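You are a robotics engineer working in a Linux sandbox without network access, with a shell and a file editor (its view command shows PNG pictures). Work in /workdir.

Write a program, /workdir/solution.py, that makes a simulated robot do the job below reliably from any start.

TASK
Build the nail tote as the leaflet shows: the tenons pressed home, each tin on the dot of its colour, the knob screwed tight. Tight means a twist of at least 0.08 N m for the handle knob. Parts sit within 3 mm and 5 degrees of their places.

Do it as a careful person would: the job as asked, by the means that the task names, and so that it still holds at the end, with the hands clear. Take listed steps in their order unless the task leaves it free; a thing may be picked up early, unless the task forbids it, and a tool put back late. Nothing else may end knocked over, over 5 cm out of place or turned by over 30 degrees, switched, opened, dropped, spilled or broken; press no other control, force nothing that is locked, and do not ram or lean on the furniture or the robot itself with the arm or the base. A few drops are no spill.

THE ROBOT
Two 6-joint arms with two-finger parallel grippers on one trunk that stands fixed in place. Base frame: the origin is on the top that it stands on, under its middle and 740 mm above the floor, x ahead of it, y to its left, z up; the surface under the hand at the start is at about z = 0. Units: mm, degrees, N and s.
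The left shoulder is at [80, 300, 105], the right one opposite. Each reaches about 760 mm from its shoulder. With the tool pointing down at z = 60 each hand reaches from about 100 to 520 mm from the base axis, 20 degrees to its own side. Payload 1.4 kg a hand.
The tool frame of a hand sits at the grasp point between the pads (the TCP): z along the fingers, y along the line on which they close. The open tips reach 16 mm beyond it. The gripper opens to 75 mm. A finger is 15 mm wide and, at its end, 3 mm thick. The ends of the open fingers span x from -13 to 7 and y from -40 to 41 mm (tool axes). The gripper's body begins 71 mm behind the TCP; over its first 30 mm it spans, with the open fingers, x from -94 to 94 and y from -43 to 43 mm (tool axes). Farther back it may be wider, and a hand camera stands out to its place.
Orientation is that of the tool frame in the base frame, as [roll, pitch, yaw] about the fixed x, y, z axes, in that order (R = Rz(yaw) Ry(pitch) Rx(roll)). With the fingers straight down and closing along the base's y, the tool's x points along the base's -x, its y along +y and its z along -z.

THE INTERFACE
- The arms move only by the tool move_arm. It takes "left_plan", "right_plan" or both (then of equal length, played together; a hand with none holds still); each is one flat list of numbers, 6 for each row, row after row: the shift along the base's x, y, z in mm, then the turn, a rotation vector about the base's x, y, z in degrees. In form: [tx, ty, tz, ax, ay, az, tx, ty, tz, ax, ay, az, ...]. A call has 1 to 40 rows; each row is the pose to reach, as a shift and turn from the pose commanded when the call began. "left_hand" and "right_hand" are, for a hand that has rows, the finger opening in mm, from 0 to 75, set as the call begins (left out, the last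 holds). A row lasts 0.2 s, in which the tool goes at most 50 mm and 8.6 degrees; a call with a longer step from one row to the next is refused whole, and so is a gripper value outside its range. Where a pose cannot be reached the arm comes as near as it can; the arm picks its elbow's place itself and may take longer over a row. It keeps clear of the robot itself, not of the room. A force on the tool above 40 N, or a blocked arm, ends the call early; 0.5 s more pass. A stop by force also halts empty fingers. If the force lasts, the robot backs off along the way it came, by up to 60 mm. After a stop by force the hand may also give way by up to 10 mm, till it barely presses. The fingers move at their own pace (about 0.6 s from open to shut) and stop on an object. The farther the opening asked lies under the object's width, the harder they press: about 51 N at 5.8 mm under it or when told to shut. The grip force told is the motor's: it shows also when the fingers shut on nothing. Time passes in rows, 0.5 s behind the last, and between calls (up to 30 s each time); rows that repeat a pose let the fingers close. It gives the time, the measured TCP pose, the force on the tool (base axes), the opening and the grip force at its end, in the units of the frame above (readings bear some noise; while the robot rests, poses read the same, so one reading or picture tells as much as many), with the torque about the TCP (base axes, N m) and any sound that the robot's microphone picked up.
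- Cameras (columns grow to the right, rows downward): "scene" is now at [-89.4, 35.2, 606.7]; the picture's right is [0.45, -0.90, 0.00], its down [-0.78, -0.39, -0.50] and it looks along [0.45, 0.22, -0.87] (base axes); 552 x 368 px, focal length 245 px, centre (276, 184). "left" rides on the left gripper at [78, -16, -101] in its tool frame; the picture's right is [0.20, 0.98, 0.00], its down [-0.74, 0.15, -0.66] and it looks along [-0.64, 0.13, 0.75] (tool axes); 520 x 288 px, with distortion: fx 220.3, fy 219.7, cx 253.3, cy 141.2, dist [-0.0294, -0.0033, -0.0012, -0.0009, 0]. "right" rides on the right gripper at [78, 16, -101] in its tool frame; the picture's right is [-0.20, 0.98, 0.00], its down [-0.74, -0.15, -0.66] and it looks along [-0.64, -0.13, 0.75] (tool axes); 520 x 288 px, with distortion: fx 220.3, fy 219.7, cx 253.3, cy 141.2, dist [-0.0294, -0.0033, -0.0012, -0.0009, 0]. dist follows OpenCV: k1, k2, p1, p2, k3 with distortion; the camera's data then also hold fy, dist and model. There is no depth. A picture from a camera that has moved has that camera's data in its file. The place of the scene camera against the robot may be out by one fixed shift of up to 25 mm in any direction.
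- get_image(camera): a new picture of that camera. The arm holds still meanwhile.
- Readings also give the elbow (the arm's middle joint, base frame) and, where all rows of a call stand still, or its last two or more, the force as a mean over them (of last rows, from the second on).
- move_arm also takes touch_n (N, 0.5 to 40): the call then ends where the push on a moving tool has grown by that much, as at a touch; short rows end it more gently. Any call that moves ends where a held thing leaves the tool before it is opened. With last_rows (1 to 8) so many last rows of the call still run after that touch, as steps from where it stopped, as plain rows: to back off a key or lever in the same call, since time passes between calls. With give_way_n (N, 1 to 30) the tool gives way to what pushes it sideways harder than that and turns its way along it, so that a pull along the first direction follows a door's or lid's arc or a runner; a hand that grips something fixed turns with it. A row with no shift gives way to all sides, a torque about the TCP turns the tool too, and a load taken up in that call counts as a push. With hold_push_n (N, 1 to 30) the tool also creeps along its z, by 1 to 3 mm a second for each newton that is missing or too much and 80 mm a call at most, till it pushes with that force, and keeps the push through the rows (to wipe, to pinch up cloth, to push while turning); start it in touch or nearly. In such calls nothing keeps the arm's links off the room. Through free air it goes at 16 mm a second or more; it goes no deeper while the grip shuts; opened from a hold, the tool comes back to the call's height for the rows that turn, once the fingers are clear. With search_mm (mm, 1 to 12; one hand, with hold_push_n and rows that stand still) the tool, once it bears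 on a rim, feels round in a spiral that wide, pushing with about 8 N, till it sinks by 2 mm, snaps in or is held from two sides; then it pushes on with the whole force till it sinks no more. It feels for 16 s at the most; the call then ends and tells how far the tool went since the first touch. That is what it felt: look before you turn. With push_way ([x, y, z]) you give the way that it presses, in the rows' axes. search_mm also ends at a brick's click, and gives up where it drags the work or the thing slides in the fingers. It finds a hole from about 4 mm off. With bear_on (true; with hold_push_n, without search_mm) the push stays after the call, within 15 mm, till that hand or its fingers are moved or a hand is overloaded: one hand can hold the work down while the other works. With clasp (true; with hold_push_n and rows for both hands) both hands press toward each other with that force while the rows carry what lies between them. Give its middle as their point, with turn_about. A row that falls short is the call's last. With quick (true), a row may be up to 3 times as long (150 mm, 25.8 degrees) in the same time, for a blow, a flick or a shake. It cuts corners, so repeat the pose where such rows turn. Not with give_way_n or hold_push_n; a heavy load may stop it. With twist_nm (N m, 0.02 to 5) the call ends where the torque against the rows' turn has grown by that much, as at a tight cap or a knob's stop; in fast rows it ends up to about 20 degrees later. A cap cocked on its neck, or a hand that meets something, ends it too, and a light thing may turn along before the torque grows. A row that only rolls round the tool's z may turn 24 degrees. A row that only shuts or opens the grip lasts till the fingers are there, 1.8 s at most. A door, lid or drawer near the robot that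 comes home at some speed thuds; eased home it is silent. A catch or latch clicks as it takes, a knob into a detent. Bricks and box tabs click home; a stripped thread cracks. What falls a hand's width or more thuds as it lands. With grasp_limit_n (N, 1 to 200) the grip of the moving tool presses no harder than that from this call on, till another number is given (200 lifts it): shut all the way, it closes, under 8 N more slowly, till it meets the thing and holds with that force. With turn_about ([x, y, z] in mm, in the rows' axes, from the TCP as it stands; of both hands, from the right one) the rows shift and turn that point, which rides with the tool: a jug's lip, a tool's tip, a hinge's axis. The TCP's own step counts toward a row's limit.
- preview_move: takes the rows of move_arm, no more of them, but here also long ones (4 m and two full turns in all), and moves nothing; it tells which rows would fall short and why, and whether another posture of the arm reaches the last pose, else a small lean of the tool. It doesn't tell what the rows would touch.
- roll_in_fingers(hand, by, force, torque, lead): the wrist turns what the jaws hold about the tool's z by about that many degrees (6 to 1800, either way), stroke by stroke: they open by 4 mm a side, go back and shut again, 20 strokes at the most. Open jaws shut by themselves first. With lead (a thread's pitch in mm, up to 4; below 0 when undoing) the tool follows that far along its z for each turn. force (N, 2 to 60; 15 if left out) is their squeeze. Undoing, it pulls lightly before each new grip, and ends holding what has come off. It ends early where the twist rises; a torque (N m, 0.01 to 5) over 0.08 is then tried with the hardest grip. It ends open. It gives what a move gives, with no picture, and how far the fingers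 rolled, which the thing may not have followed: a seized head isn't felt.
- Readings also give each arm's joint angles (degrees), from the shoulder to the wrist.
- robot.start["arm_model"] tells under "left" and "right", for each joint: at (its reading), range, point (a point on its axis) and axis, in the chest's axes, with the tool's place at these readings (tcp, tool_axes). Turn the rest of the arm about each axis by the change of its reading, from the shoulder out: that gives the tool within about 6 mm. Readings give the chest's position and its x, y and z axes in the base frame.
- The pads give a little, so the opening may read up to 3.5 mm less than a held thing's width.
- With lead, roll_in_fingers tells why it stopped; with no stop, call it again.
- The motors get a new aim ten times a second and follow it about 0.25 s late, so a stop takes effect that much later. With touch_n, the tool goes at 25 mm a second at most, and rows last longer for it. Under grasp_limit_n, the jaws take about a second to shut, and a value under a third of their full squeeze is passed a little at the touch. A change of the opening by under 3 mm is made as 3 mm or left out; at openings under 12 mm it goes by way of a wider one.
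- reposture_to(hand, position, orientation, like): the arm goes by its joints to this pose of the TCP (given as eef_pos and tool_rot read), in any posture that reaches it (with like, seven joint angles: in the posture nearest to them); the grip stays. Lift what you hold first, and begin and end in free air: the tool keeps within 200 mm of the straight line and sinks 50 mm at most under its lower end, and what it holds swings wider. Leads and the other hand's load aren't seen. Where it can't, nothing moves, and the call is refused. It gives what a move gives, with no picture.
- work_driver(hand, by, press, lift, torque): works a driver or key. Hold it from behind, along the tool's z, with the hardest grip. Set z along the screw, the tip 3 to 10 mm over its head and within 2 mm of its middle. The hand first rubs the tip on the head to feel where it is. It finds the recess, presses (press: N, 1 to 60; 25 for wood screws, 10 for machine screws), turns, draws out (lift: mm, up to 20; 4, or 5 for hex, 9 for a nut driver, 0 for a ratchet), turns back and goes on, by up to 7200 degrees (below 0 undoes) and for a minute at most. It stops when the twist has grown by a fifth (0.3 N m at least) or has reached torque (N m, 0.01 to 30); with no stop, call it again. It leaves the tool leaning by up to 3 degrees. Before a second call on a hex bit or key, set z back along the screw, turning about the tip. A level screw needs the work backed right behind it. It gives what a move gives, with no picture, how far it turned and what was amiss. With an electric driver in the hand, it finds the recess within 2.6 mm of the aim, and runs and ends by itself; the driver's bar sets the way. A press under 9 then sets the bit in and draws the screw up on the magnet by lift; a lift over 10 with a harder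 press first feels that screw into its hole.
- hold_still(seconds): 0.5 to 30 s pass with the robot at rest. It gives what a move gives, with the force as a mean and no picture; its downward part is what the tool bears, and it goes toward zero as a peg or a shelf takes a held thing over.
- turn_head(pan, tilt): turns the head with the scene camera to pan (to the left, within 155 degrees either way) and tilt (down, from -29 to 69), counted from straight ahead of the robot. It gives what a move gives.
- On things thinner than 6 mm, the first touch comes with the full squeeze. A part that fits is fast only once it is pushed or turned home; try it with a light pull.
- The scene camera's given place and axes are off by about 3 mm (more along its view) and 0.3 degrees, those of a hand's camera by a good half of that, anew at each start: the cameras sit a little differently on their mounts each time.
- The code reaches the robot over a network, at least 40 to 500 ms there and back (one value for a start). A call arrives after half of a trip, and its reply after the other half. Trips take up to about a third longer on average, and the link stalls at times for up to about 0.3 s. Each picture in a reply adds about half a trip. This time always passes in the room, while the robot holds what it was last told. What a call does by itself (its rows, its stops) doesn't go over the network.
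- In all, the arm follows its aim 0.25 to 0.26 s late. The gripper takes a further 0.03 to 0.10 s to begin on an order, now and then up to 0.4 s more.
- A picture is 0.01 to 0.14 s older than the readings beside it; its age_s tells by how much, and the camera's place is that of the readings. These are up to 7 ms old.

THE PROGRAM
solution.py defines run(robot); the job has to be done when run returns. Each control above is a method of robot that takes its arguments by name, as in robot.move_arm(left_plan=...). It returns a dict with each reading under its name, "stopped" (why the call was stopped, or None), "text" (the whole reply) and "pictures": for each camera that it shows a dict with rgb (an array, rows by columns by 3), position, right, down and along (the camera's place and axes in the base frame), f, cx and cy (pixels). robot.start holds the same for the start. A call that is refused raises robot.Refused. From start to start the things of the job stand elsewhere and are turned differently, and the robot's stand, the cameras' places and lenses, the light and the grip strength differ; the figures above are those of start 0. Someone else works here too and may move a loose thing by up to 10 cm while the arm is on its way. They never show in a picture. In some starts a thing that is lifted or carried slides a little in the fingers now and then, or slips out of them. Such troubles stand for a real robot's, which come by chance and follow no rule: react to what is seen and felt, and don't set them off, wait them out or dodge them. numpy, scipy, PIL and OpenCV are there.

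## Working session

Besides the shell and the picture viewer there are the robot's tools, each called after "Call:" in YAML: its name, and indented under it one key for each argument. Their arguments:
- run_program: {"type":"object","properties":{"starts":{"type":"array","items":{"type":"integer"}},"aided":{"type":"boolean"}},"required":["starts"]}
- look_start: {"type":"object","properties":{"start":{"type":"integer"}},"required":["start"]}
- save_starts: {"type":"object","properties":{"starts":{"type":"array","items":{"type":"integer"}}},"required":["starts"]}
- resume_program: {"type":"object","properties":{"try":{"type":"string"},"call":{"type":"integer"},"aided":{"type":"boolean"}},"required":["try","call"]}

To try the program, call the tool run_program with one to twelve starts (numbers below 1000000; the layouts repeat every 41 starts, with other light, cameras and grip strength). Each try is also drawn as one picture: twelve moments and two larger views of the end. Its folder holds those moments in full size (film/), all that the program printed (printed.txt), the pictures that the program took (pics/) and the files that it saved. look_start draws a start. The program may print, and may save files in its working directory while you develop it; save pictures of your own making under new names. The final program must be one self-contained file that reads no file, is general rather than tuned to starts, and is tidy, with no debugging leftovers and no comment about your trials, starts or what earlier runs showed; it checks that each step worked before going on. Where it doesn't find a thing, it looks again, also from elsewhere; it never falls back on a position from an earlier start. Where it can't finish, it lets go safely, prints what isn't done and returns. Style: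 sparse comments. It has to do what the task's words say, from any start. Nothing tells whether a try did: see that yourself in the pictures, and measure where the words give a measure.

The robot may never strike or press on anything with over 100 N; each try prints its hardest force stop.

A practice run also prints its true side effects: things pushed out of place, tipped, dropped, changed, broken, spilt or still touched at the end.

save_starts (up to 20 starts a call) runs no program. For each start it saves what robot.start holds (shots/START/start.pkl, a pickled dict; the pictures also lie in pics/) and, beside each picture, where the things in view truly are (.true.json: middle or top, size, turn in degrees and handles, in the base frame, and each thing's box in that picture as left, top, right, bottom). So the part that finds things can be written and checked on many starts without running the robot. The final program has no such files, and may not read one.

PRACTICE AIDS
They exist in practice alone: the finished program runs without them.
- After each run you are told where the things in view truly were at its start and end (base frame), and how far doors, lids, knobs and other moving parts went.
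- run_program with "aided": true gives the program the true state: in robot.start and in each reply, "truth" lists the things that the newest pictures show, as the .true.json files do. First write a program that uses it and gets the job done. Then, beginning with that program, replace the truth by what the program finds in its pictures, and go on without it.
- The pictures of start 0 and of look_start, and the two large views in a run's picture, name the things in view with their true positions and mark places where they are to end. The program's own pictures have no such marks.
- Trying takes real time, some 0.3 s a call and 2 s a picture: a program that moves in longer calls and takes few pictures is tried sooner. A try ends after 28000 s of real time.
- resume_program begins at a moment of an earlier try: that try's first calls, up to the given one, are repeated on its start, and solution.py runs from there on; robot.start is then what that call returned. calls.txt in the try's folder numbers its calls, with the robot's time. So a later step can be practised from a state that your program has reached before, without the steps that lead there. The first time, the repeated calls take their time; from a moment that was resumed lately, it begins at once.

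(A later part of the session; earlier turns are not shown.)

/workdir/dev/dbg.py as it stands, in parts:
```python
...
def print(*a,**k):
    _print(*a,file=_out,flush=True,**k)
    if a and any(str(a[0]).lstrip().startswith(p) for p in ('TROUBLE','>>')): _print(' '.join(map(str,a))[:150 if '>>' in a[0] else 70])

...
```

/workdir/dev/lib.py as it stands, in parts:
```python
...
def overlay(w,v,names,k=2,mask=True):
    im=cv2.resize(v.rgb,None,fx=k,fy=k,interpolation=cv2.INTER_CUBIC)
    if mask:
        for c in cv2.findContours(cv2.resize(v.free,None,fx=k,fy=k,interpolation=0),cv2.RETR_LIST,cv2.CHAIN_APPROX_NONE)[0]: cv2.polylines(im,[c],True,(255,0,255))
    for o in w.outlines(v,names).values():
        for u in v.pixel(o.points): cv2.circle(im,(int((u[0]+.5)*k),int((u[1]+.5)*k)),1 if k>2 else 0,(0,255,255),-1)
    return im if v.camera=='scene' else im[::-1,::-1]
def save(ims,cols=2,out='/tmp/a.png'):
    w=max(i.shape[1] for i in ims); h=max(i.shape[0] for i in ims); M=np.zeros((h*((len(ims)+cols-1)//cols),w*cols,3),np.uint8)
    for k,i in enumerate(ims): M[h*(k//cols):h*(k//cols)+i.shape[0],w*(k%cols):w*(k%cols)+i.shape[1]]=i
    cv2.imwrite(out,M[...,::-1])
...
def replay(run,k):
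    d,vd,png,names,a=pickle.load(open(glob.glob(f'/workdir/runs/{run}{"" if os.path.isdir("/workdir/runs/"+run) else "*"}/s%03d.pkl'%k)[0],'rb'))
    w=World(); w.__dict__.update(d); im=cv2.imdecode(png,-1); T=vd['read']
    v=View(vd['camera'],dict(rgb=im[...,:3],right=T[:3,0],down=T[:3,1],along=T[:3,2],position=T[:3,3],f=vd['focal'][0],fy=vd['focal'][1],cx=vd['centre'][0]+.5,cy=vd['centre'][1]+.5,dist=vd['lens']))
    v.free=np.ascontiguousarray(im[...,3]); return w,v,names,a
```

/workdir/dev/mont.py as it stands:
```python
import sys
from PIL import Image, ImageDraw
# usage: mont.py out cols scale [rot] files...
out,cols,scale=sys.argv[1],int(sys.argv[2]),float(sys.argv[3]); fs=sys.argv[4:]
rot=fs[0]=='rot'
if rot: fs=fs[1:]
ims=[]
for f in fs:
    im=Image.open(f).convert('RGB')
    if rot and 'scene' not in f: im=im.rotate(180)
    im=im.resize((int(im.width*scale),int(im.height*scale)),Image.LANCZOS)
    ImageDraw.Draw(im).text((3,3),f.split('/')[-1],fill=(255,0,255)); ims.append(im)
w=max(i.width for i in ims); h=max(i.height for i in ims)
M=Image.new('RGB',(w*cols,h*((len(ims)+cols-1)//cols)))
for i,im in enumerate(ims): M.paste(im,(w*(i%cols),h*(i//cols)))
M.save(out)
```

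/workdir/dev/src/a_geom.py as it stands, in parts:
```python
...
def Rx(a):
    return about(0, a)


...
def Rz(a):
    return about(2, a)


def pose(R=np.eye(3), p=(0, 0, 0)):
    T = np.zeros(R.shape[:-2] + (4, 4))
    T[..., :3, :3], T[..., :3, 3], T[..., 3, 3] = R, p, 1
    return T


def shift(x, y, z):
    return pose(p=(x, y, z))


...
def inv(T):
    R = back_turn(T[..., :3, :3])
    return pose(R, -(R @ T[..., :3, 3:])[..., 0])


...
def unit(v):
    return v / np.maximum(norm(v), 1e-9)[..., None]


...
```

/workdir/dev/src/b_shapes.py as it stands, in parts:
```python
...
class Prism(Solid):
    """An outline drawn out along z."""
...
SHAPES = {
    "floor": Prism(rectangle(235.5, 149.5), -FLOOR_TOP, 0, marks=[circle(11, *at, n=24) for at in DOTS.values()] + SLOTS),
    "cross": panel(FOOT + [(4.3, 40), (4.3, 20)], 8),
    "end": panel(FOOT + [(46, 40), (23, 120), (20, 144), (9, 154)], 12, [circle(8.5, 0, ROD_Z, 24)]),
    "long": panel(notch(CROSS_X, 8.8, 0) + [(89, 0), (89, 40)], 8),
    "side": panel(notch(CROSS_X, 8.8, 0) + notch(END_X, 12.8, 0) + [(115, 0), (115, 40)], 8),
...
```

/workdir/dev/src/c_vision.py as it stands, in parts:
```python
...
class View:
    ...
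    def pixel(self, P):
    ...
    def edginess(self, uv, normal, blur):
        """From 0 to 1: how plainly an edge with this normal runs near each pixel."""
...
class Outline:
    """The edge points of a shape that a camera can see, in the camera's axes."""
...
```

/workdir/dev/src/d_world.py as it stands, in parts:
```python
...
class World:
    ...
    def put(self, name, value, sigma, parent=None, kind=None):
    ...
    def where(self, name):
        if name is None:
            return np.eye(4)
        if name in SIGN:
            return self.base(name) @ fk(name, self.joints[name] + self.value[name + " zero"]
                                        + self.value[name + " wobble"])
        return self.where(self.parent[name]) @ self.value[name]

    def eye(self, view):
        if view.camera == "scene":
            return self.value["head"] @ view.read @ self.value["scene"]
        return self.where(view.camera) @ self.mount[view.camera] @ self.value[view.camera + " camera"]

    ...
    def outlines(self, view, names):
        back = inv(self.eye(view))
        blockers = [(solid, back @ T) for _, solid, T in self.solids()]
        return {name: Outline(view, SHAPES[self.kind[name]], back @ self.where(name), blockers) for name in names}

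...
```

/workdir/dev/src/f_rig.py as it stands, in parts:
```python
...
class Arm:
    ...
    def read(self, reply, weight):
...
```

View /tmp/a.png

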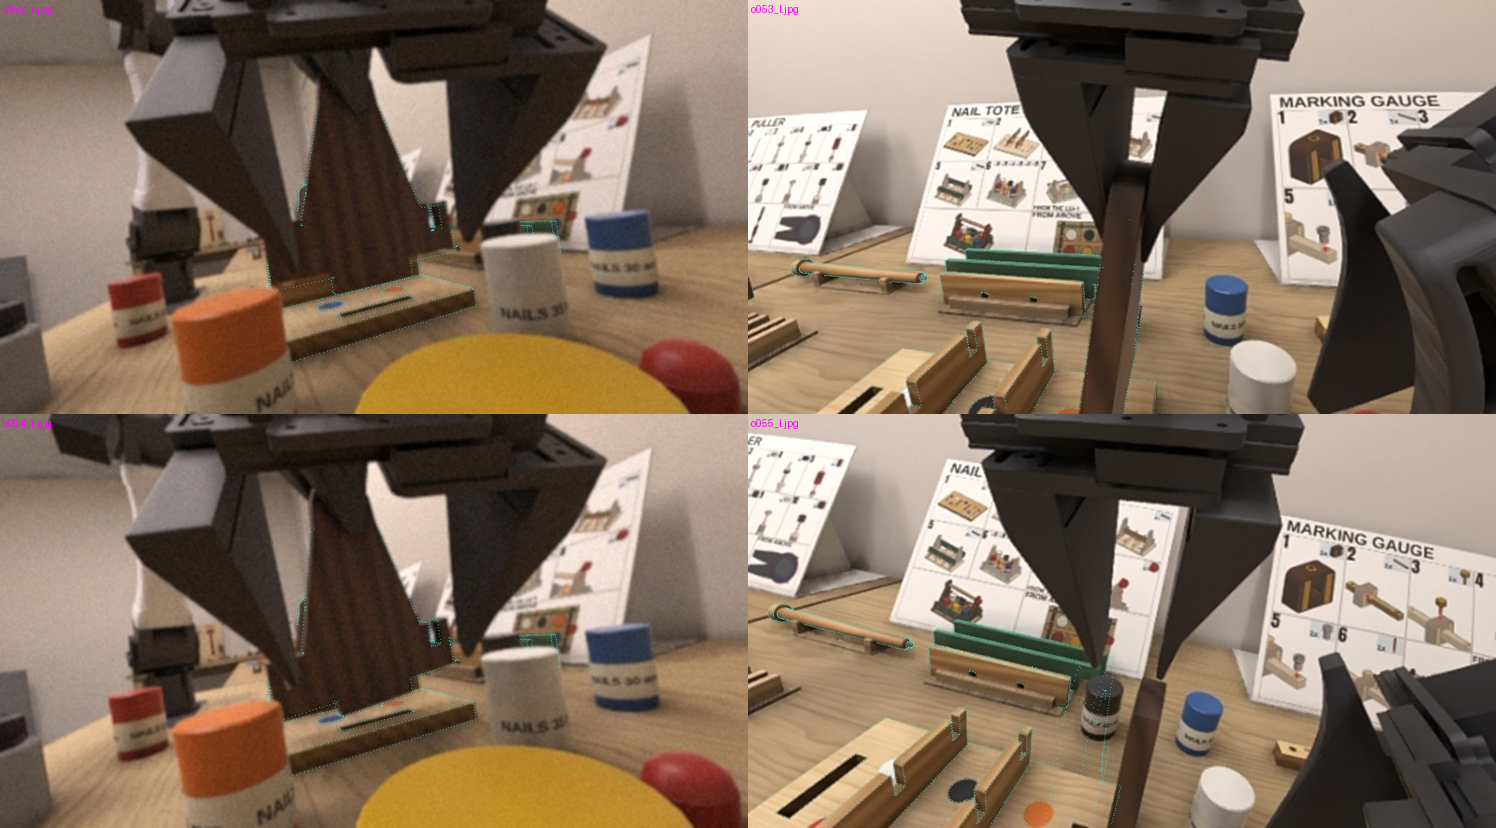

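```bash
cd /workdir/dev; cat > q51.py <<'EOF'
import glob,re,numpy as np
np.set_printoptions(precision=1,suppress=True,linewidth=200)
R=[]
for f in sorted(glob.glob('../runs/0[45]*/log.txt')):
    if f<'../runs/046': continue
    L=open(f).read().split('\n'); name=None
    for i,l in enumerate(L):
        if l.startswith('== CK'): name=l.split()[2]
        if l.startswith('  tenon'):
            a=re.findall(r'\[([^\]]*)\]',l); d=np.array(a[0].split(),float); o=np.array(a[1].split(),float)
            ok='grip' in L[i+1]
            sh=[float(x) for m in L[i+2:i+4] for x in re.findall(r'(?:%s)\d (\S+)'%name,m)]
            R.append((name,ok,d,o,f.split('/')[2],l.split(')')[0][8:]))
for n in ('cross','end'):
    A=np.array([r[3] for r in R if r[0]==n and r[1]]); print(n,len(A),'fails',sum(r[0]==n and not r[1] for r in R)); print(np.percentile(abs(A),[50,90,99,100],axis=0))
for r in R:
    if r[1] and max(abs(r[3][:2]))>4 or not r[1]: print(r)
EOF
python3 q51.py | cut -c1-190 | sed 's/array//g'
```

```text
cross 86 fails 11
[[0.9 2.7 1.6 0.6 0.2 0.2]
 [2.3 4.2 2.5 0.9 0.5 0.6]
 [5.8 6.2 3.1 1.2 0.8 0.7]
 [5.8 6.9 4.5 1.6 1.1 0.8]]
end 71 fails 22
[[ 3.5  4.   1.5  0.6  0.5  0.6]
 [ 5.7  6.3  2.2  1.   0.9  1. ]
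 [ 6.5 13.   3.7  2.   1.3  1.2]
 [ 6.7 19.   5.   2.9  1.3  1.2]]
('end', True, ([ 5.9,  5.7,  6.8,  2.9, 10. , 11.7]), ([ 3.8,  5. ,  1.6,  0.6, -0.7,  0.7]), '046_start0', '(1, 1, 1')
('end', True, ([ 1.2,  4. ,  2. ,  2.4,  7.4, 10.5]), ([ 5.8, -3.1,  1.5, -0.6, -0.8, -0.9]), '046_start0', '(1, -1, 1')
('end', False, ([ 5.5,  5.7,  6.2,  4.5, -0. ,  1.5]), ([ 6.9,  4.9, 11.2,  0. , -1.2,  0.1]), '046_start1', '(1, 1, 1')
('end', True, ([ 4.6,  6.3,  7.2,  6.1, 11.4, 10.9]), ([-4.3, 10.5,  0.7,  1.5,  0.4, -0.3]), '046_start1', '(-1, 1, 1')
('end', False, ([ 5.3,  5.5,  6.3,  5.5, -0.5,  1.3]), ([ 3.4,  3. , 11.7, -0.3, -0.7, -0.3]), '046_start10', '(1, 1, 1')
('end', True, ([ 4.9,  5.4,  6.7,  6.1, 11.1, 10.2]), ([-1. ,  6.6,  1.1,  0.9,  0.2, -0. ]), '046_start10', '(-1, 1, 1')
('end', True, ([ 4.4,  5.7,  6.3,  5.2, 11.7, 10.7]), ([-3.5,  6.6,  1.1,  1. ,  0.1, -0.7]), '046_start2', '(-1, 1, 1')
('end', False, ([ 5.5,  5.6,  6.1,  5.4, -0.7,  2.2]), ([ 8.3,  6.2, 11.5,  0.1, -1.2,  0.1]), '046_start20', '(1, 1, 1')
('end', True, ([ 1.8,  5.5,  7.1,  5.9, 11.4, 10.3]), ([-3.5,  4.7,  1.7,  0.6, -0. , -0.4]), '046_start20', '(-1, 1, 1')
('end', False, ([-15.1, -14.8, -15.5]), ([ 18.9,  -5.2,  33.4,  -1.9, -10.2,   0. ]), '046_start20', '(-1, -1, 1')
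('end', False, ([-13.6, -13. , -15.1]), ([ 20.6,  -1.5,  35.2,  -0.7, -10.4,  -0.1]), '046_start20', '(-1, 1, 1')
('end', False, ([-13.5, -13. , -13.8]), ([18. , -1.8, 27.1, -0.5,  1. ,  0.1]), '046_start20', '(1, -1, 1')
('end', False, ([1.7, 5.9, 6.1, 1.6, 0.3, 3.6]), ([ 9.7,  2.7, 10.7,  0.4, -2.5,  0.4]), '046_start20', '(1, 1, 1')
('end', False, ([4.1, 3.7, 3.1, 3. , 4.3, 4.8]), ([ 6.1, -4.5, 10.3, -1.4, -2. ,  0.1]), '046_start20', '(-1, -1, 1')
('end', False, ([-2.9, -2.3, -1. ]), ([ 7.6,  8.2, 16.4,  1.5, -6.9,  0.4]), '046_start20', '(-1, 1, 1')
('end', False, ([-11. ,  -9.9, -11.4]), ([ 12.2, -10.5,  25.6,  -2. ,   2.7,  -0. ]), '046_start20', '(1, -1, 1')
('end', True, ([-1. ,  3.2,  2.7, -0.6,  5.9,  8.2]), ([ 4.7,  5.2,  5. ,  0.7, -1.3,  0.3]), '046_start20', '(1, 1, 1')
('end', False, ([ 4.7,  5.5,  6.6,  5.1, -1. ,  1.2]), ([ 3.5,  3.2, 12.1, -0.2, -0.9, -0.2]), '046_start22', '(1, 1, 1')
('end', True, ([ 4.2,  4.7,  6.7,  5.4, 11.1, 10.3]), ([-2.8,  5.2,  1. ,  0.9,  0.3, -0.4]), '046_start22', '(-1, 1, 1')
('cross', True, ([ 2.2,  5.4,  6.4,  4.6, 11.1, 11. ]), ([ 1.3,  4.4,  0.8,  0.7, -0. ,  0.3]), '046_start4', '(1, 1, 1')
('end', True, ([ 4.8,  5.1,  6.5,  5.5, 11. , 10.1]), ([-1.9,  5.9,  1.8,  1. , -0.2, -0.5]), '046_start4', '(-1, 1, 1')
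('end', True, ([ 6.1,  6.3,  7. ,  4.8, 10.1, 12.2]), ([ 5.7,  4.4,  0.7,  0.8, -0.6,  0.9]), '046_start5', '(1, 1, 1')
('end', True, ([ 0.4,  4.6,  4. ,  3.6,  9. , 10.7]), ([ 3.3, -5. ,  1.5, -0.7, -0.6, -1.2]), '046_start5', '(1, -1, 1')
('cross', False, ([4.9, 4. , 2.9, 4.7, 3.7, 4.8]), ([ 2.1, -2.6,  9.1, -1.3, -0.5,  0.8]), '046_start6', '(1, -1, 1')
('cross', True, ([ 0.5,  3.6,  5.1,  3.4,  9.7, 10.9]), ([-0.4,  4.1,  2.7,  0.6,  0.1, -0.3]), '046_start6', '(1, 1, 1')
('cross', True, ([ 4.6,  4.5,  6.6,  2.9, 10.7, 10.6]), ([0.4, 4.9, 1.2, 0.8, 0.1, 0.8]), '046_start6', '(1, 1, 1')
('end', True, ([ 4.3,  5.5,  7.7,  5.5, 11.4, 10.6]), ([-2.9,  5.9,  1.2,  1. ,  0. , -0.7]), '046_start6', '(-1, 1, 1')
('end', True, ([-0.9,  4.8,  3.9,  4.2,  9.6,  9.3]), ([-2.9, -5.4,  3.1, -0.8,  0.3, -0.6]), '047_start11', '(-1, -1, 1')
('cross', False, ([-21.8, -21.3, -21.4]), ([-7.3, -6.2, 39.3, -3.5,  7.2,  1.4]), '047_start12', '(1, 1, 1')
('cross', False, ([-5.8, -6.1, -6.7]), ([ 7.2, -7.3, 22.3, -2.3, -7.5,  0.6]), '047_start12', '(-1, -1, 1')
('cross', False, ([-1.8, -1.7,  0.2]), ([ 4.5,  0.4, 15.8, -1.1, -6. ,  0.1]), '047_start12', '(-1, 1, 1')
('cross', False, ([-10.6, -10.2,  -9.4]), ([ 0.4, -5.2, 26. , -2.5,  5.5,  0.8]), '047_start12', '(1, 1, 1')
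('cross', False, ([-3.8, -4.1, -4.4]), ([ 8.4, -6. , 20.4, -1.3, -8.3,  0.3]), '047_start12', '(-1, -1, 1')
('cross', False, ([-5. , -2.8,  1.3, -0.4, -5.9, -4.6]), ([ 0.2, -1.5, 19.3, -0.9, -0.9,  0.2]), '047_start12', '(-1, 1, 1')
('cross', False, ([-10. , -10.2,  -8.4]), ([-0.4, -1.8, 24.6, -1.4,  5. ,  0.4]), '047_start12', '(1, 1, 1')
('end', True, ([ 5.5,  5.7,  7.3,  5. , 10.3, 11.8]), ([ 2.6,  4.2,  1.1,  0.4, -0.4,  0.7]), '047_start13', '(1, 1, 1')
('end', True, ([-0.2,  5. ,  1.8,  3.1, 10.5,  9.5]), ([-2.4, -7.3,  2.1, -1.2,  0.3, -0.4]), '047_start14', '(-1, -1, 1')
('end', True, ([ 1.1,  4.3,  4.7,  2.4,  7.4, 10.1]), ([ 4.8, -2.9,  2.2, -0.7, -0.7, -1. ]), '047_start14', '(1, -1, 1')
('cross', True, ([ 6.5,  4.1,  5.6,  4.4, 10.3, 13.3]), ([ 2.1, -4.1, -0.1, -1.1, -0.2, -0.2]), '047_start15', '(1, -1, 1')
('end', True, ([ 3.3,  5.2,  6.5,  6.2, 11. , 10.2]), ([-2. ,  6. ,  1.3,  0.9,  0.3, -0.4]), '047_start15', '(-1, 1, 1')
('cross', False, ([-0.7, -0.8, -1.7]), ([-2.7,  3.8, 16.3,  0.7,  5.5, -0.2]), '047_start16', '(1, -1, 1')
('cross', False, ([ 0.3,  0.8, -0.2]), ([-3.1, -0.2, 16.6, -0.6,  6.5,  0.4]), '047_start16', '(1, 1, 1')
('cross', True, ([ 2.2,  2. ,  1.3,  5.7,  8.5, 10.1]), ([-5.8,  0.8,  2.9,  0.4,  1.1, -0.2]), '047_start16', '(-1, -1, 1')
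('end', False, ([ 4.6,  5.7,  6.4,  5.8, -0.3,  1.6]), ([ 3.7,  4.9, 11.7,  0. , -0.9, -0.1]), '047_start16', '(1, 1, 1')
('end', True, ([ 1.4,  5.1,  6.9,  5.6, 11.2, 10.6]), ([-1.6,  5.9,  1.4,  0.8, -0.1, -0.4]), '047_start16', '(-1, 1, 1')
('end', True, ([ 0.9,  3.9,  3.6,  2.7,  6.5, 11. ]), ([ 4.4, -0.2,  1.2,  0.1, -0.9, -1. ]), '047_start16', '(1, -1, 1')
('end', True, ([ 5.5,  6. ,  6.8,  5.6, 11.6, 10.5]), ([-4.4,  6.2,  0.9,  1.5,  0.2, -1.1]), '047_start17', '(-1, 1, 1')
('end', False, ([ 5.8,  5.7,  6.3,  6. , -0.2,  2. ]), ([ 0.1,  6. , 11.7,  0.3, -0.4, -0.3]), '047_start3', '(1, 1, 1')
('end', True, ([ 1.5,  4.8,  6.4,  5.7, 11.3, 11.1]), ([-1.8,  6. ,  1.7,  1.2,  0.1, -0.6]), '047_start3', '(-1, 1, 1')
('end', True, ([ 1.5,  3.6,  4.5,  3.7,  9.5, 10.6]), ([ 4.5, -3. ,  1.5, -0.6, -0.6, -0.9]), '047_start3', '(1, -1, 1')
('end', True, ([ 0.3,  5.3,  4.4,  4.8, 10.6,  9.7]), ([-3.1, -4.5,  1.8, -0.7,  0.3, -0.4]), '047_start8', '(-1, -1, 1')
('end', True, ([0.8, 3.5, 4.3, 3.7, 8.9, 9.8]), ([ 5.9, -0.1,  2.2, -0.3, -0.9, -0.3]), '047_start8', '(1, -1, 1')
('end', False, ([ 0.1, -0.2, -0. ]), ([ 2.3, 10.1, 15.7,  1.2, -5.9, -0.4]), '049_start11', '(-1, 1, 1')
('end', False, ([ 4.4,  4.9,  6. ,  5.6, -0.8,  0.7]), ([ 2.7,  4.2, 12.8, -0.1, -0.7, -0. ]), '049_start11', '(1, 1, 1')
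('end', True, ([-0.3,  2.7,  4.4,  5.1, 10. ,  9. ]), ([-2.4, -4.8,  2.8, -0.9, -0. , -0.4]), '049_start11', '(-1, -1, 1')
('cross', True, ([ 1.7,  4.6,  7.4,  5.3, 11.4, 11.2]), ([1.5, 4.2, 1.1, 0.6, 0.2, 0.2]), '049_start12', '(1, 1, 1')
('end', True, ([ 5.9,  6.2,  6.8,  5.4, 10.1, 11.5]), ([ 6.1,  5.2,  1. ,  0.5, -0.8,  0.8]), '049_start12', '(1, 1, 1')
('end', True, ([ 4.5,  4.9,  7.9,  6.5, 11. ,  9.9]), ([-4.8,  5.1,  1.8,  0.8,  0.3, -0.8]), '049_start15', '(-1, 1, 1')
('end', True, ([ 3.8,  6.4,  6.1,  5.2, 11.2, 10.7]), ([-5. ,  6.8,  1.2,  1. ,  0.2, -0.8]), '049_start16', '(-1, 1, 1')
('end', False, ([ 0.6,  1.8, -0.6]), ([-5.4,  0.6, 15.4, -0. ,  6. , -0.3]), '049_start16', '(1, -1, 1')
('end', True, ([ 3.4,  4.5,  4.5,  2.7,  9.8, 10.6]), ([ 4.8,  0.8,  1.6,  0.2, -0.9, -0.6]), '049_start16', '(1, 1, 1')
('cross', True, ([ 2.9,  5.1,  6.8,  5.6, 11. , 11. ]), ([-0.1,  4.7,  1.4,  0.4,  0. ,  0.2]), '049_start20', '(1, 1, 1')
('end', False, ([1.9, 5.8, 6.5, 5.8, 0.3, 3.1]), ([ 4.6,  4.3, 10.7,  0. , -1.1,  0.1]), '049_start20', '(1, 1, 1')
('end', True, ([ 4.7,  6.1,  6.9,  5.7, 11.4, 10.7]), ([-5.6,  4.7,  1.1,  0.9,  0.1, -0.7]), '049_start20', '(-1, 1, 1')
('end', True, ([ 0.8,  4.9,  3.9,  2.3,  7.8, 10.7]), ([ 5.7,  1.5,  1.6,  0.3, -0.8, -0.8]), '049_start20', '(1, -1, 1')
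('cross', True, ([ 0.7,  4.3,  4.7,  3.6, 10.6, 10.8]), ([ 2.7, -6.1,  1.7, -1.6, -0.2, -0.3]), '049_start25', '(1, -1, 1')
('end', True, ([ 4.2,  5.8,  6.1,  5.7,  9.8, 11.1]), ([ 4.6,  5.1,  1.9,  0.4, -0.5,  0.7]), '049_start25', '(1, 1, 1')
('end', True, ([0.6, 5. , 2.4, 2.5, 6.6, 9.8]), ([ 6.4, -1.3,  2.2, -0.5, -1. , -0.7]), '049_start25', '(1, -1, 1')
('cross', True, ([ 2.5,  5.4,  7.3,  4.9, 11.4, 11.2]), ([0.8, 4.2, 1. , 0.7, 0. , 0.4]), '049_start3', '(1, 1, 1')
('end', True, ([ 5.1,  5.7,  6.7,  4.5,  9.6, 10.8]), ([ 5.6,  5.8,  1.7,  0.3, -0.8,  1.2]), '049_start3', '(1, 1, 1')
('end', False, ([1.3, 4. , 3.1, 0.9, 0.2, 0.9]), ([ 3.2, -3.6, 11. , -1.3, -1.1, -0.5]), '049_start3', '(1, -1, 1')
('end', True, ([ 3.5,  4.3,  4.6,  1.8,  5.9, 10.5]), ([ 5.7,  2.2,  1.4,  0.3, -1.3, -0.7]), '049_start3', '(1, 1, 1')
('cross', True, ([ 1.7,  5.3,  6. ,  5. , 11.1, 10.9]), ([ 1.2,  4.8,  1.3,  0.7, -0.3,  0.5]), '049_start4', '(1, 1, 1')
('end', True, ([ 4.1,  5.2,  6.2,  5.5, 11.5, 10.5]), ([-4.3,  4.7,  1.2,  0.7,  0.2, -0.6]), '049_start4', '(-1, 1, 1')
('end', True, ([ 0.4,  4.3,  4. ,  3.1,  8.2, 10.1]), ([ 5.5, -0.7,  1.9, -0.2, -0.9, -0.3]), '049_start4', '(1, -1, 1')
('cross', True, ([ 5.2,  4.3,  6.2,  4.9, 10.1, 10.7]), ([ 1.4,  4.1,  2. ,  0.8, -0. ,  0.4]), '049_start6', '(1, 1, 1')
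('end', False, ([5.5, 5.7, 5.5, 5. , 0.3, 2.8]), ([ 2.1,  5.9, 11.4,  0.1, -0.3,  0. ]), '049_start6', '(1, 1, 1')
('end', True, ([ 2.6,  5.7,  7. ,  5.9, 11.9, 10.8]), ([-5.7,  5.6,  0.7,  1. ,  0.4, -0.7]), '049_start6', '(-1, 1, 1')
('end', False, ([0.6, 3.5, 3.6, 1.1, 0.6, 1.8]), ([ 2.1, -2.6, 10.9, -1. , -1. , -0.3]), '049_start6', '(1, -1, 1')
('cross', True, ([-0.2,  4.6,  7.1,  7. ,  7.5,  8.1]), ([-5.8,  1.6,  4.5,  0.6,  0.6,  0.2]), '052_start0', '(-1, 1, 1')
('cross', True, ([ 6.5,  5.1,  8. ,  6.6,  9.5, 10.4]), ([ 3.7, -6.9,  2. , -0.8, -0.2, -0.4]), '052_start10', '(1, -1, 1')
('cross', False, ([1.7, 0.7, 0.9]), ([-2.6,  7.9, 15.5,  0.9,  6.3,  0.3]), '052_start2', '(1, 1, 1')
('end', True, ([ 4.5,  5.4,  6.5,  5.4, 11.6, 10.5]), ([-4. ,  6. ,  1. ,  1. ,  0.3, -0.7]), '052_start2', '(-1, 1, 1')
('end', False, ([5.2, 5.3, 6.5, 5.3, 0.5, 3.9]), ([ 7.9,  6. ,  9.6, -0. , -1.1,  0.7]), '053_start0', '(1, 1, 1')
('end', True, ([ 3.9,  4.9,  6.3,  5.8, 11.2, 10.6]), ([-1.1,  6.3,  1.3,  0.9, -0.2, -0.5]), '053_start0', '(-1, 1, 1')
('end', True, ([ 1. ,  4.8,  3.1,  3.7,  8.6, 10.5]), ([ 4.9, -2.4,  1.5, -0.5, -0.7, -0.7]), '053_start0', '(1, -1, 1')
('end', True, ([ 4.4,  5.6,  6.5,  4.6, 11. , 10.2]), ([-2.8,  8.4,  1.3,  1.6,  0.2, -0.6]), '053_start13', '(-1, 1, 1')
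('end', True, ([ 0.8,  4.8,  3.7,  1.9,  9.6, 10.5]), ([ 2.8, -4.7,  1.8, -0.8, -0.6, -0.9]), '053_start13', '(1, -1, 1')
('end', True, ([ 0.1,  2.1,  1. ,  3.1,  9.3, 11.9]), ([ -6.7, -19. ,  -1.1,  -2.9,   0.8,  -0.5]), '053_start14', '(-1, -1, 1')
('cross', True, ([ 1.8,  5.7,  5. ,  5.7, 11.3, 12.5]), ([-0.3, -4.4,  1.2, -0.9,  0.2, -0. ]), '053_start17', '(1, -1, 1')
('end', False, ([1.1, 0.8, 0.6]), ([ 6.6, 14.1, 15.7,  2.4, -7. , -0.2]), '053_start17', '(-1, 1, 1')
('end', True, ([ 4.9,  5.4,  6.8,  4.9,  9.6, 11.4]), ([ 4.5,  4. ,  1.3,  0.4, -0.9,  0.6]), '053_start17', '(1, 1, 1')
('end', True, ([ 1. ,  3.9,  2.7,  2.1,  7.8, 10.3]), ([ 6.3, -3.6,  1.7, -0.7, -1.1, -1.2]), '053_start17', '(1, -1, 1')
('end', True, ([ 2.4,  6.4,  8. ,  6.1, 11.7, 10.7]), ([-1.4,  5. ,  1.3,  0.8, -0.5, -0.5]), '053_start2', '(-1, 1, 1')
('end', True, ([ 5.8,  6.2,  7.8,  4.5,  9.6, 12. ]), ([ 5.7, -0.4,  1.4,  0.1, -0.7,  0.4]), '053_start5', '(1, 1, 1')
```

```bash
cd /workdir/dev; cat > q51.py <<'EOF'
import glob,re,numpy as np,collections
S=collections.defaultdict(list); P=collections.defaultdict(list)
for f in sorted(glob.glob('../runs/0[45]*/log.txt')):
    if f<'../runs/049' or '053_start14' in f: continue
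    L=open(f).read().split('\n'); name=None
    for i,l in enumerate(L):
        t=l.split()
        if t[:1]==['see'] and t[2]=='s' and int(t[1])>20 and len(t)>8:
            for n,v in zip(t[3::2],t[4::2]): S[n.rstrip('12')].append(float(v))
        if t[:1]==['press']:
            u=L[i-1].split(); d=dict(zip(u[3::2],u[4::2])); P[t[1]].append(float(d.get(t[1]+(t[2] if t[1]!='long' else ''),-1)))
for k,v in S.items(): print('scene',k,len(v),np.percentile(v,[0,2,5,20,50]).round(2))
for k,v in P.items(): print('press',k,len(v),np.sort(v)[:8])
EOF
python3 q51.py; cd ../runs; python3 ../dev/mont.py /tmp/a.png 3 0.5 053_start0/o10{3,4,5}_*.jpg 053_start2/o11{3,4,5}_*.jpg 053_start13/o09{6,7,8}_*.jpg
```

```text
scene floor 238 [0.07 0.4  0.6  0.63 0.69]
scene long 248 [0.37 0.53 0.54 0.62 0.73]
scene side 501 [0.35 0.42 0.45 0.6  0.71]
scene cross 477 [0.11 0.34 0.5  0.59 0.63]
scene end 501 [0.01 0.12 0.37 0.6  0.65]
scene rod 245 [0.22 0.24 0.26 0.28 0.35]
scene white 87 [0.4  0.41 0.44 0.52 0.57]
scene black 81 [0.48 0.52 0.54 0.56 0.62]
scene orange 65 [0.47 0.52 0.53 0.63 0.69]
scene red 57 [0.55 0.57 0.58 0.59 0.61]
scene yellow 55 [0.48 0.51 0.52 0.54 0.6 ]
scene blue 39 [0.57 0.59 0.6  0.62 0.65]
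press cross 51 [0.23 0.23 0.26 0.32 0.32 0.33 0.33 0.34]
press end 37 [0.36 0.39 0.44 0.44 0.44 0.45 0.45 0.45]
press long 3 [0.15 0.6  0.72]
```

View /tmp/a.png

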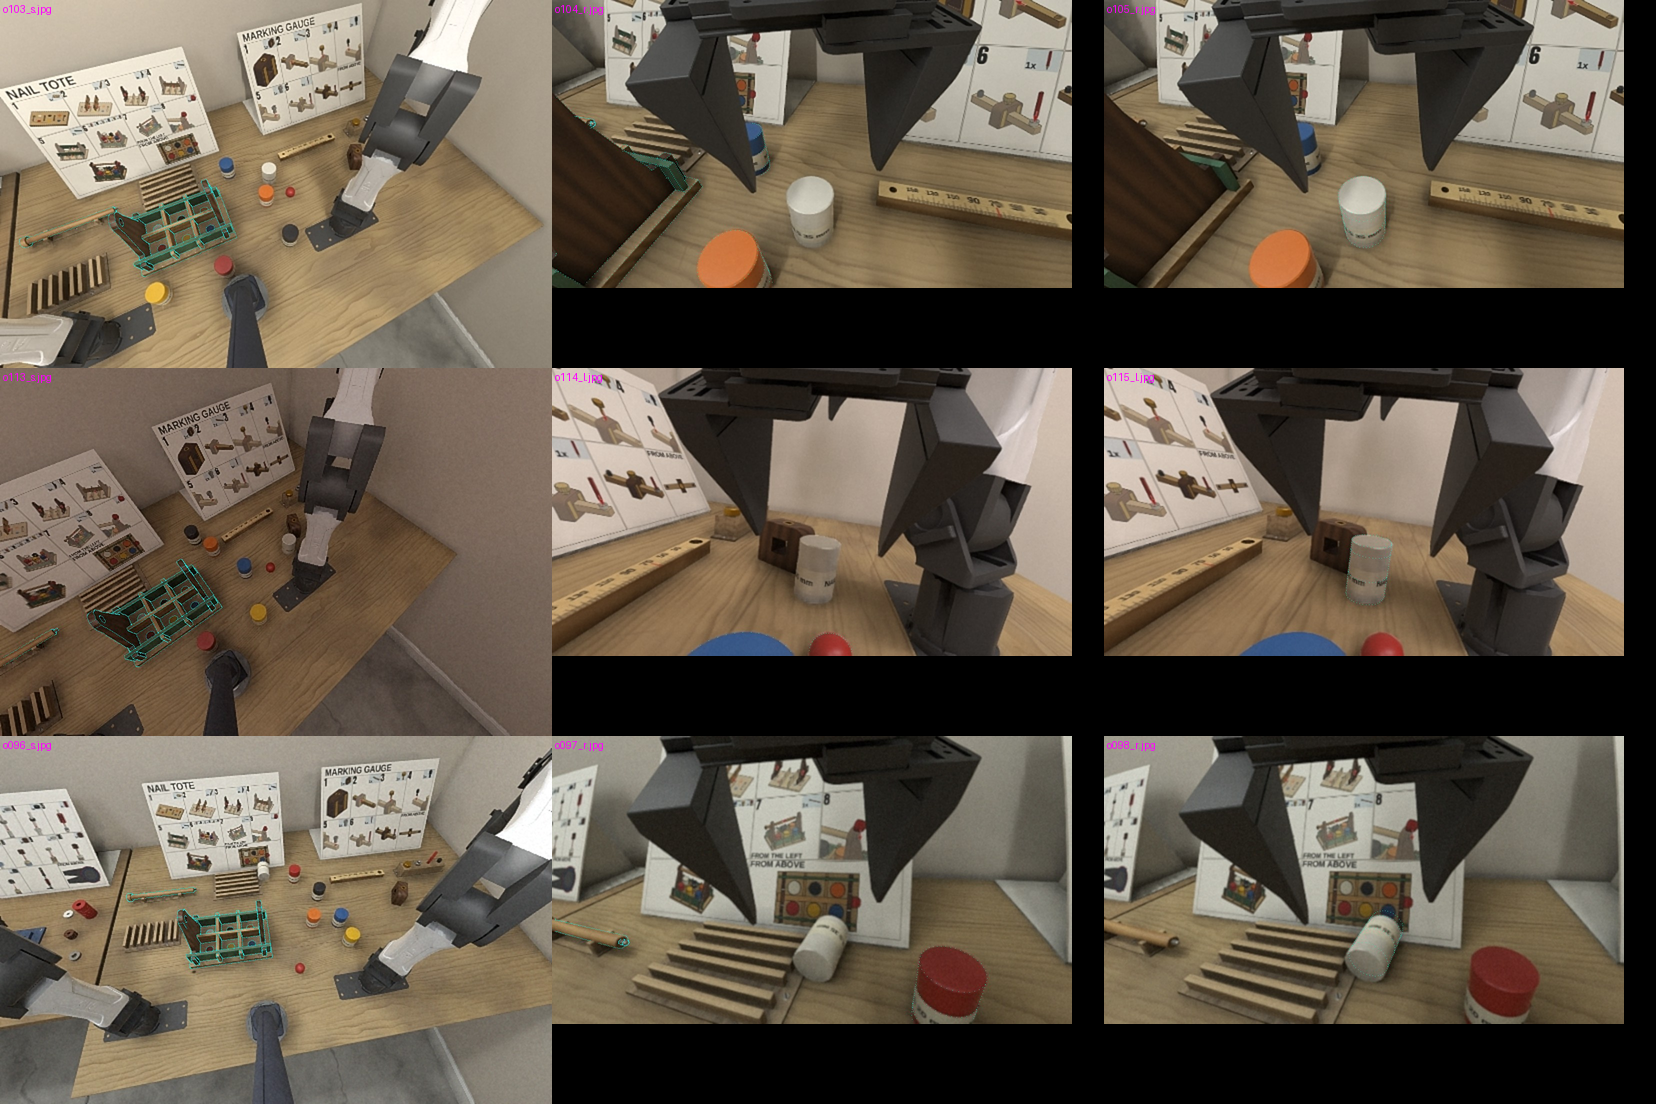

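```bash
cd /workdir/runs; grep -h hunt 053_start1/log.txt | grep -v TROUBLE | head -7 | cut -c1-100;  grep -h hunt 053_start8/log.txt | grep -v TROUBLE| sed -n 3,8p | cut -c1-100; grep -h "hunt rod" 053_start9/log.txt | head -5 | cut -c1-100; python3 ../dev/mont.py /tmp/a.png 3 0.48 053_start1/o04{3,5,7}_*.jpg 053_start8/o04{6,8}_*.jpg 053_start8/o050_*.jpg 053_start9/o2{89,91,93}_*.jpg
```

```text
  hunt cross 2 left 45 0.26 0.34 13.7 [329.2 340.   10.3  16.9 -37.4 173.4]
  hunt cross 2 right 47 0.23 0 21.9 [ 308.5  337.6   11.4  -14.8   68.7 -162.6]
  hunt cross 2 left 49 0.21 0 9.8 [ 318.2  337.7    7.5  -11.4   66.3 -164.3]
  hunt cross 2 right 51 0.22 0 5.8 [317.9 344.9   7.2  57.8   5.4  -0.2]
  hunt cross 2 left 53 0.2 0 3.2 [321.9 343.7   7.4  58.9   2.   -3.2]
  hunt cross 2 right 55 0.2 0 3.4 [324.6 343.8   5.7  57.9   3.7  -3.3]
  hunt cross 2 left 57 0.18 0 3.0 [321.4 344.4   5.8  57.9   4.3  -2.2]
  hunt cross 2 left 48 0.13 0 39.1 [374.8  13.1  11.   70.8 -66.9 -66.9]
  hunt cross 2 right 50 0.13 0 53.3 [409.   50.5  10.   64.  -76.9 -76.9]
  hunt cross 2 left 52 0.13 0 18.9 [412.   68.6   3.3  65.6 -74.7 -74.7]
  hunt cross 2 right 54 0.12 0 0.6 [411.8  69.1   3.4  65.3 -75.1 -75.1]
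  hunt cross 2 left 56 0.12 0 4.0 [415.5  68.2   3.8  62.3 -79.2 -79.2]
  hunt cross 2 right 58 0.12 0 5.3 [411.4  66.8   3.2  65.6 -74.7 -74.7]
  hunt rod left 291 0.34 0 14.9 [442.3 151.3  11.9  -4.1   2.1 -90.4]
  hunt rod right 293 0.35 0.49 40.5 [481.5 152.3  22.1  30.7 -32.4 -86.4]
  hunt rod left 295 0.39 0 17.3 [494.4 154.1  10.8  30.2 -33.8 -87.2]
  hunt rod right 297 0.33 0 1.4 [494.  155.4  10.9  30.3 -33.7 -86.8]
  hunt rod left 299 0.26 0 3.2 [491.5 155.2  13.   30.7 -32.4 -86.5]
```

View /tmp/a.png

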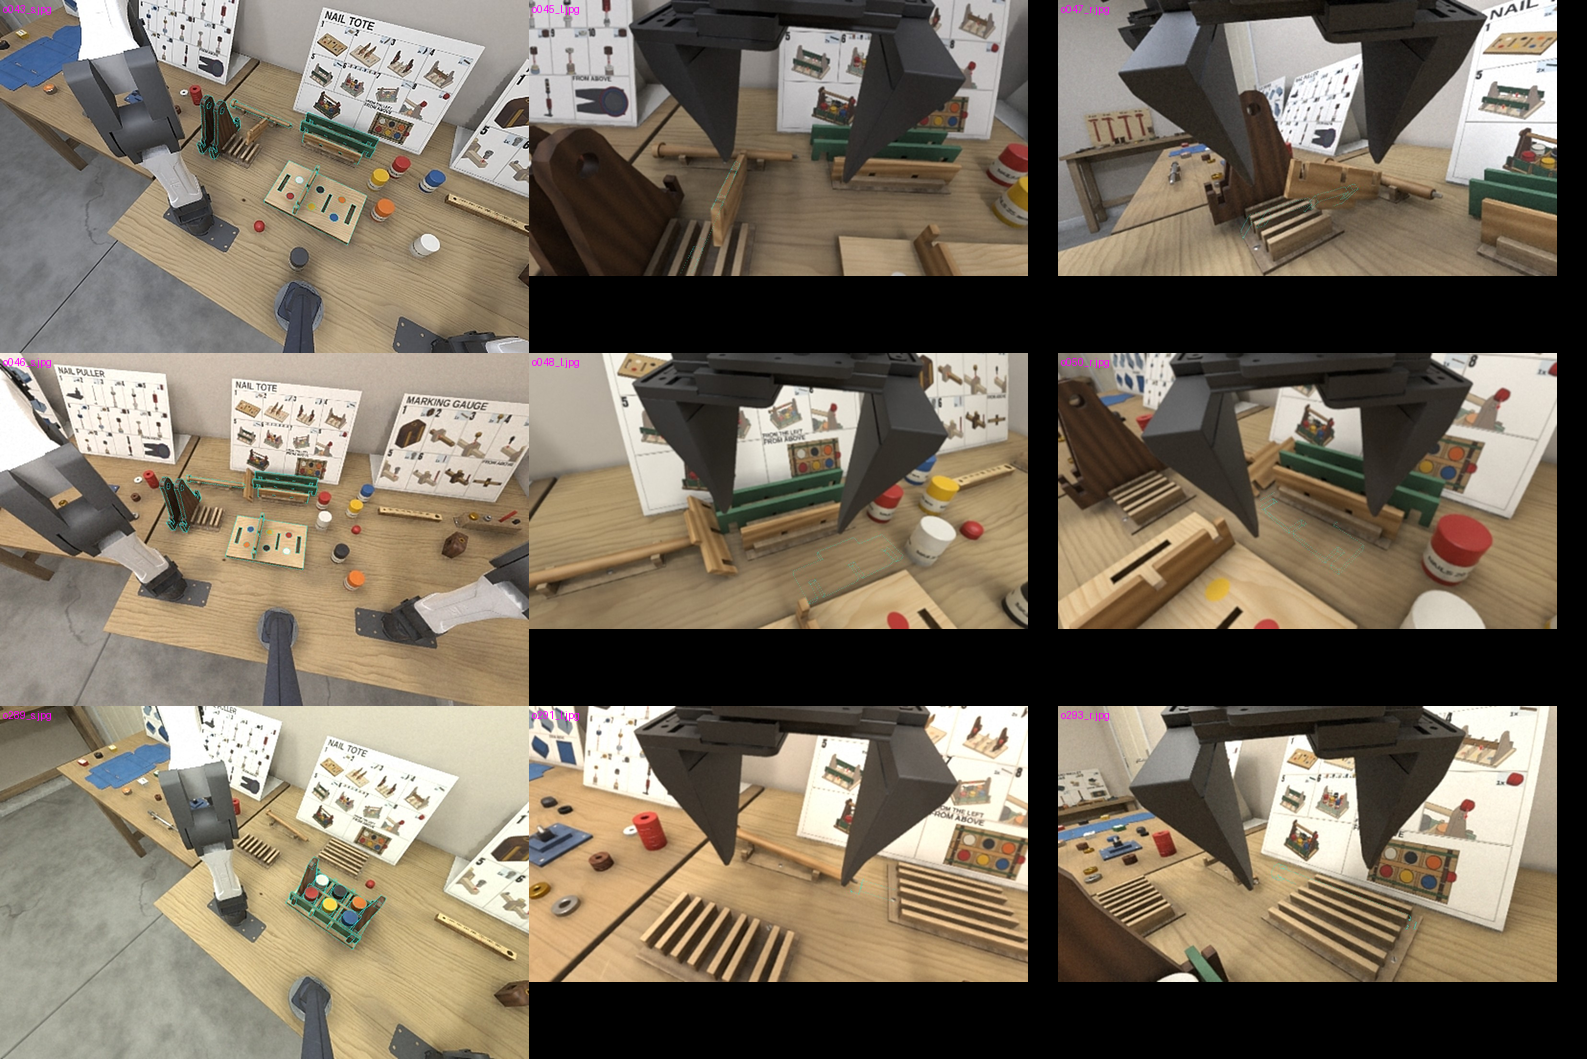

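```bash
cd /workdir/dev; sed -n 1,58p src/b_shapes.py; cat > q52.py <<'EOF'
from lib import *
from scipy.optimize import minimize
V=[replay('053_start9',k) for k in (291,293,295,297,299,301,303)]+[replay('053_start13',k) for k in (97,102,104)]
def comb(cs,gaps,w,h,L,base=4):
    pts=[]
    for c,g in zip(cs,gaps):
        for a in (c-g-w,c+g): pts+=[(a,base),(a,h),(a+w,h),(a+w,base)]
    pts[0]=(pts[0][0],0); pts[-1]=(pts[-1][0],0)
    return Prism(pts[::-1],-L/2,L/2,pose(Rx(90)))
def mk(p,which):
    if which==0: return comb((0,40,80),[p[0]]*3,p[2],p[3],p[4]),shift(p[5],p[6],0)
    return comb((207,249,291,333),[p[0],p[0],p[1],p[1]],p[2],p[3],p[4]),pose(Rz(90),[-125+p[5],p[6],0])
def sc(p,which,blur):
    S,T=mk(p,which); t=0;n=0
    for w,v,_,_ in V:
        o=Outline(v,S,inv(w.eye(v))@w.where('racks')@T,[(S,inv(w.eye(v))@w.where('racks')@T)])
        if len(o.points):
            uv=v.pixel(o.points); nm=unit(v.pixel(o.ahead)-uv)[:,::-1]*[-1,1]; t+=v.edginess(uv,nm,blur)@o.weight; n+=o.weight.sum()
    return -t/n
ims=[]
for which,p0 in ((0,[4.6,0,8,20,140,0,0]),(1,[4.6,6.6,8,22,80,0,0])):
    p=np.array(p0,float)
    for rep in range(2):
      for i,r in ((3,(14,26,1)),(2,(5,12,1)),(4,(p[4]-20,p[4]+21,4)),(0,(4,7,.5)),(1,(6,9,.5))):
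        c=np.arange(*r); s=[sc(np.where(np.arange(7)==i,x,p),which,1.0) for x in c]; p[i]=c[np.argmin(s)]
    print(which,p,min(s)); S,T=mk(p,which); SHAPES['x']=S
    for w,v,_,_ in V[:2]:
        w.put('x',T,[1]*6,'racks','x'); im=overlay(w,v,['x'],3,False); o=w.outlines(v,['x'])['x']; u=(np.array([520,288])-v.pixel(o.points).mean(0))*3; x,y=np.clip(u-[350,200],0,[1560-700,864-400]).astype(int); ims.append(im[y:y+400,x:x+700])
save(ims,2)
EOF
python3 q52.py
```

```text
# ---------------------------------------------------------------- the parts

class Solid:
    """A body made from a flat outline, in its own frame, with points along its edges.

    An edge of kind 0 shows only as a silhouette, 1 is a crease, 2 a flat mark. The faces that meet there have
    the normals n1, n2 and reach as far as w1, w2.
    """

    def __init__(self, frame, box, loops, edges):
        self.frame, self.back, self.box = frame, inv(frame), np.array(box, float)
        self.corner = np.min(loops[0], 0) - 20
        mask = np.zeros(np.ceil((np.max(loops[0], 0) + 20 - self.corner) * 2).astype(int)[::-1], np.uint8)
        for k, loop in enumerate(loops):
            cv2.fillPoly(mask, [np.round((loop - self.corner) * 32).astype(np.int32)], int(k == 0), shift=4)
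        self.field = (cv2.distanceTransform(1 - mask, cv2.DIST_L2, 5) - cv2.distanceTransform(mask, cv2.DIST_L2, 5)) / 2
        rows = []
        for a, b, *faces, kind in edges:
            length = norm(b - a)
            n = max(1, round(length / 2.5))
            rows += [np.r_[a + (b - a) * (k + 0.5) / n, unit(b - a), np.ravel(faces), kind, length / n] for k in range(n)]
        rows = np.array(rows)
        self.points, self.kind, self.step = apply(frame, rows[:, :3]), rows[:, 18], rows[:, 19]
        self.way, self.n1, self.n2, self.w1, self.w2 = (rows[:, k:k + 3] @ frame[:3, :3].T for k in range(3, 18, 3))
        inward = np.r_[self.w1, self.w2]
        self.skin = np.tile(self.points, (2, 1)) + unit(inward) * np.minimum(0.4 * norm(inward), 5)[:, None]
        self.corners = apply(frame, list(itertools.product(*self.box.T)))
        ticks = (np.linspace(a, b, int((b - a) / 18) + 2) for a, b in self.box.T)
        grid = apply(frame, list(itertools.product(*ticks)))
        self.bulk = np.r_[grid[self.distance(grid) < 1], self.points[::len(self.points) // 43 + 1]]
        grid = apply(frame, np.random.default_rng(0).uniform(*self.box, (800, 3)))
        self.core = grid[self.distance(grid) < -2.5][:70]

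    def flat_distance(self, P):
        cell = (P - self.corner) * 2
        inside = np.clip(cell, 0, np.array(self.field.shape[::-1]) - 1)
        index = np.round(inside).astype(int)
        return self.field[index[..., 1], index[..., 0]] + 0.4 * norm(cell - inside)

    def hides(self, eye, P):
        """Which of the points the body hides from the eye."""
        ray, out = unit(P - eye), np.zeros(len(P), bool)
        way = ray @ self.frame[:3, :3]
        t = (self.box[:, None] - apply(self.back, eye)) / np.where(abs(way) < 1e-9, 1e-9, way)
        t0, t1 = np.maximum(t.min(0).max(1), 0), np.minimum(t.max(0).min(1), norm(P - eye) - 1)
        i = np.flatnonzero(t0 < t1)
        if len(i):
            t = t0[i, None] + (t1 - t0)[i, None] * np.linspace(0.03, 0.97, 14)
            out[i] = (self.distance(eye + ray[i, None] * t[..., None]) < -1).any(1)
        return out


class Prism(Solid):
    """An outline drawn out along z."""

    def __init__(self, outline, low, high, frame=np.eye(4), holes=(), marks=()):
        loops, edges = [np.array(outline, float), *(hole[::-1] for hole in holes)], []
        for loop in loops:
0 [  4.5   6.    8.   17.  148.    0.    0. ] -0.525897901219646
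1 [ 4.   6.5  8.  21.  72.   0.   0. ] -0.4930258506884644/workdir/dev/q52.py:28: RuntimeWarning: Mean of empty slice.
  w.put('x',T,[1]*6,'racks','x'); im=overlay(w,v,['x'],3,False); o=w.outlines(v,['x'])['x']; u=(np.array([520,288])-v.pixel(o.points).mean(0))*3; x,y=np.clip(u-[350,200],0,[1560-700,864-400]).astype(int); ims.append(im[y:y+400,x:x+700])
numpy/_core/_methods.py:136: RuntimeWarning: invalid value encountered in divide
  ret = um.true_divide(
/workdir/dev/q52.py:28: RuntimeWarning: invalid value encountered in cast
  w.put('x',T,[1]*6,'racks','x'); im=overlay(w,v,['x'],3,False); o=w.outlines(v,['x'])['x']; u=(np.array([520,288])-v.pixel(o.points).mean(0))*3; x,y=np.clip(u-[350,200],0,[1560-700,864-400]).astype(int); ims.append(im[y:y+400,x:x+700])
Traceback (most recent call last):
  File "/workdir/dev/q52.py", line 29, in <module>
    save(ims,2)
    ~~~~^^^^^^^
  File "/workdir/dev/lib.py", line 17, in save
    cv2.imwrite(out,M[...,::-1])
    ~~~~~~~~~~~^^^^^^^^^^^^^^^^^
cv2.error: OpenCV(4.12.0) /io/opencv/modules/imgcodecs/src/loadsave.cpp:1146: error: (-215:Assertion failed) !_img.empty() in function 'imwrite'
```

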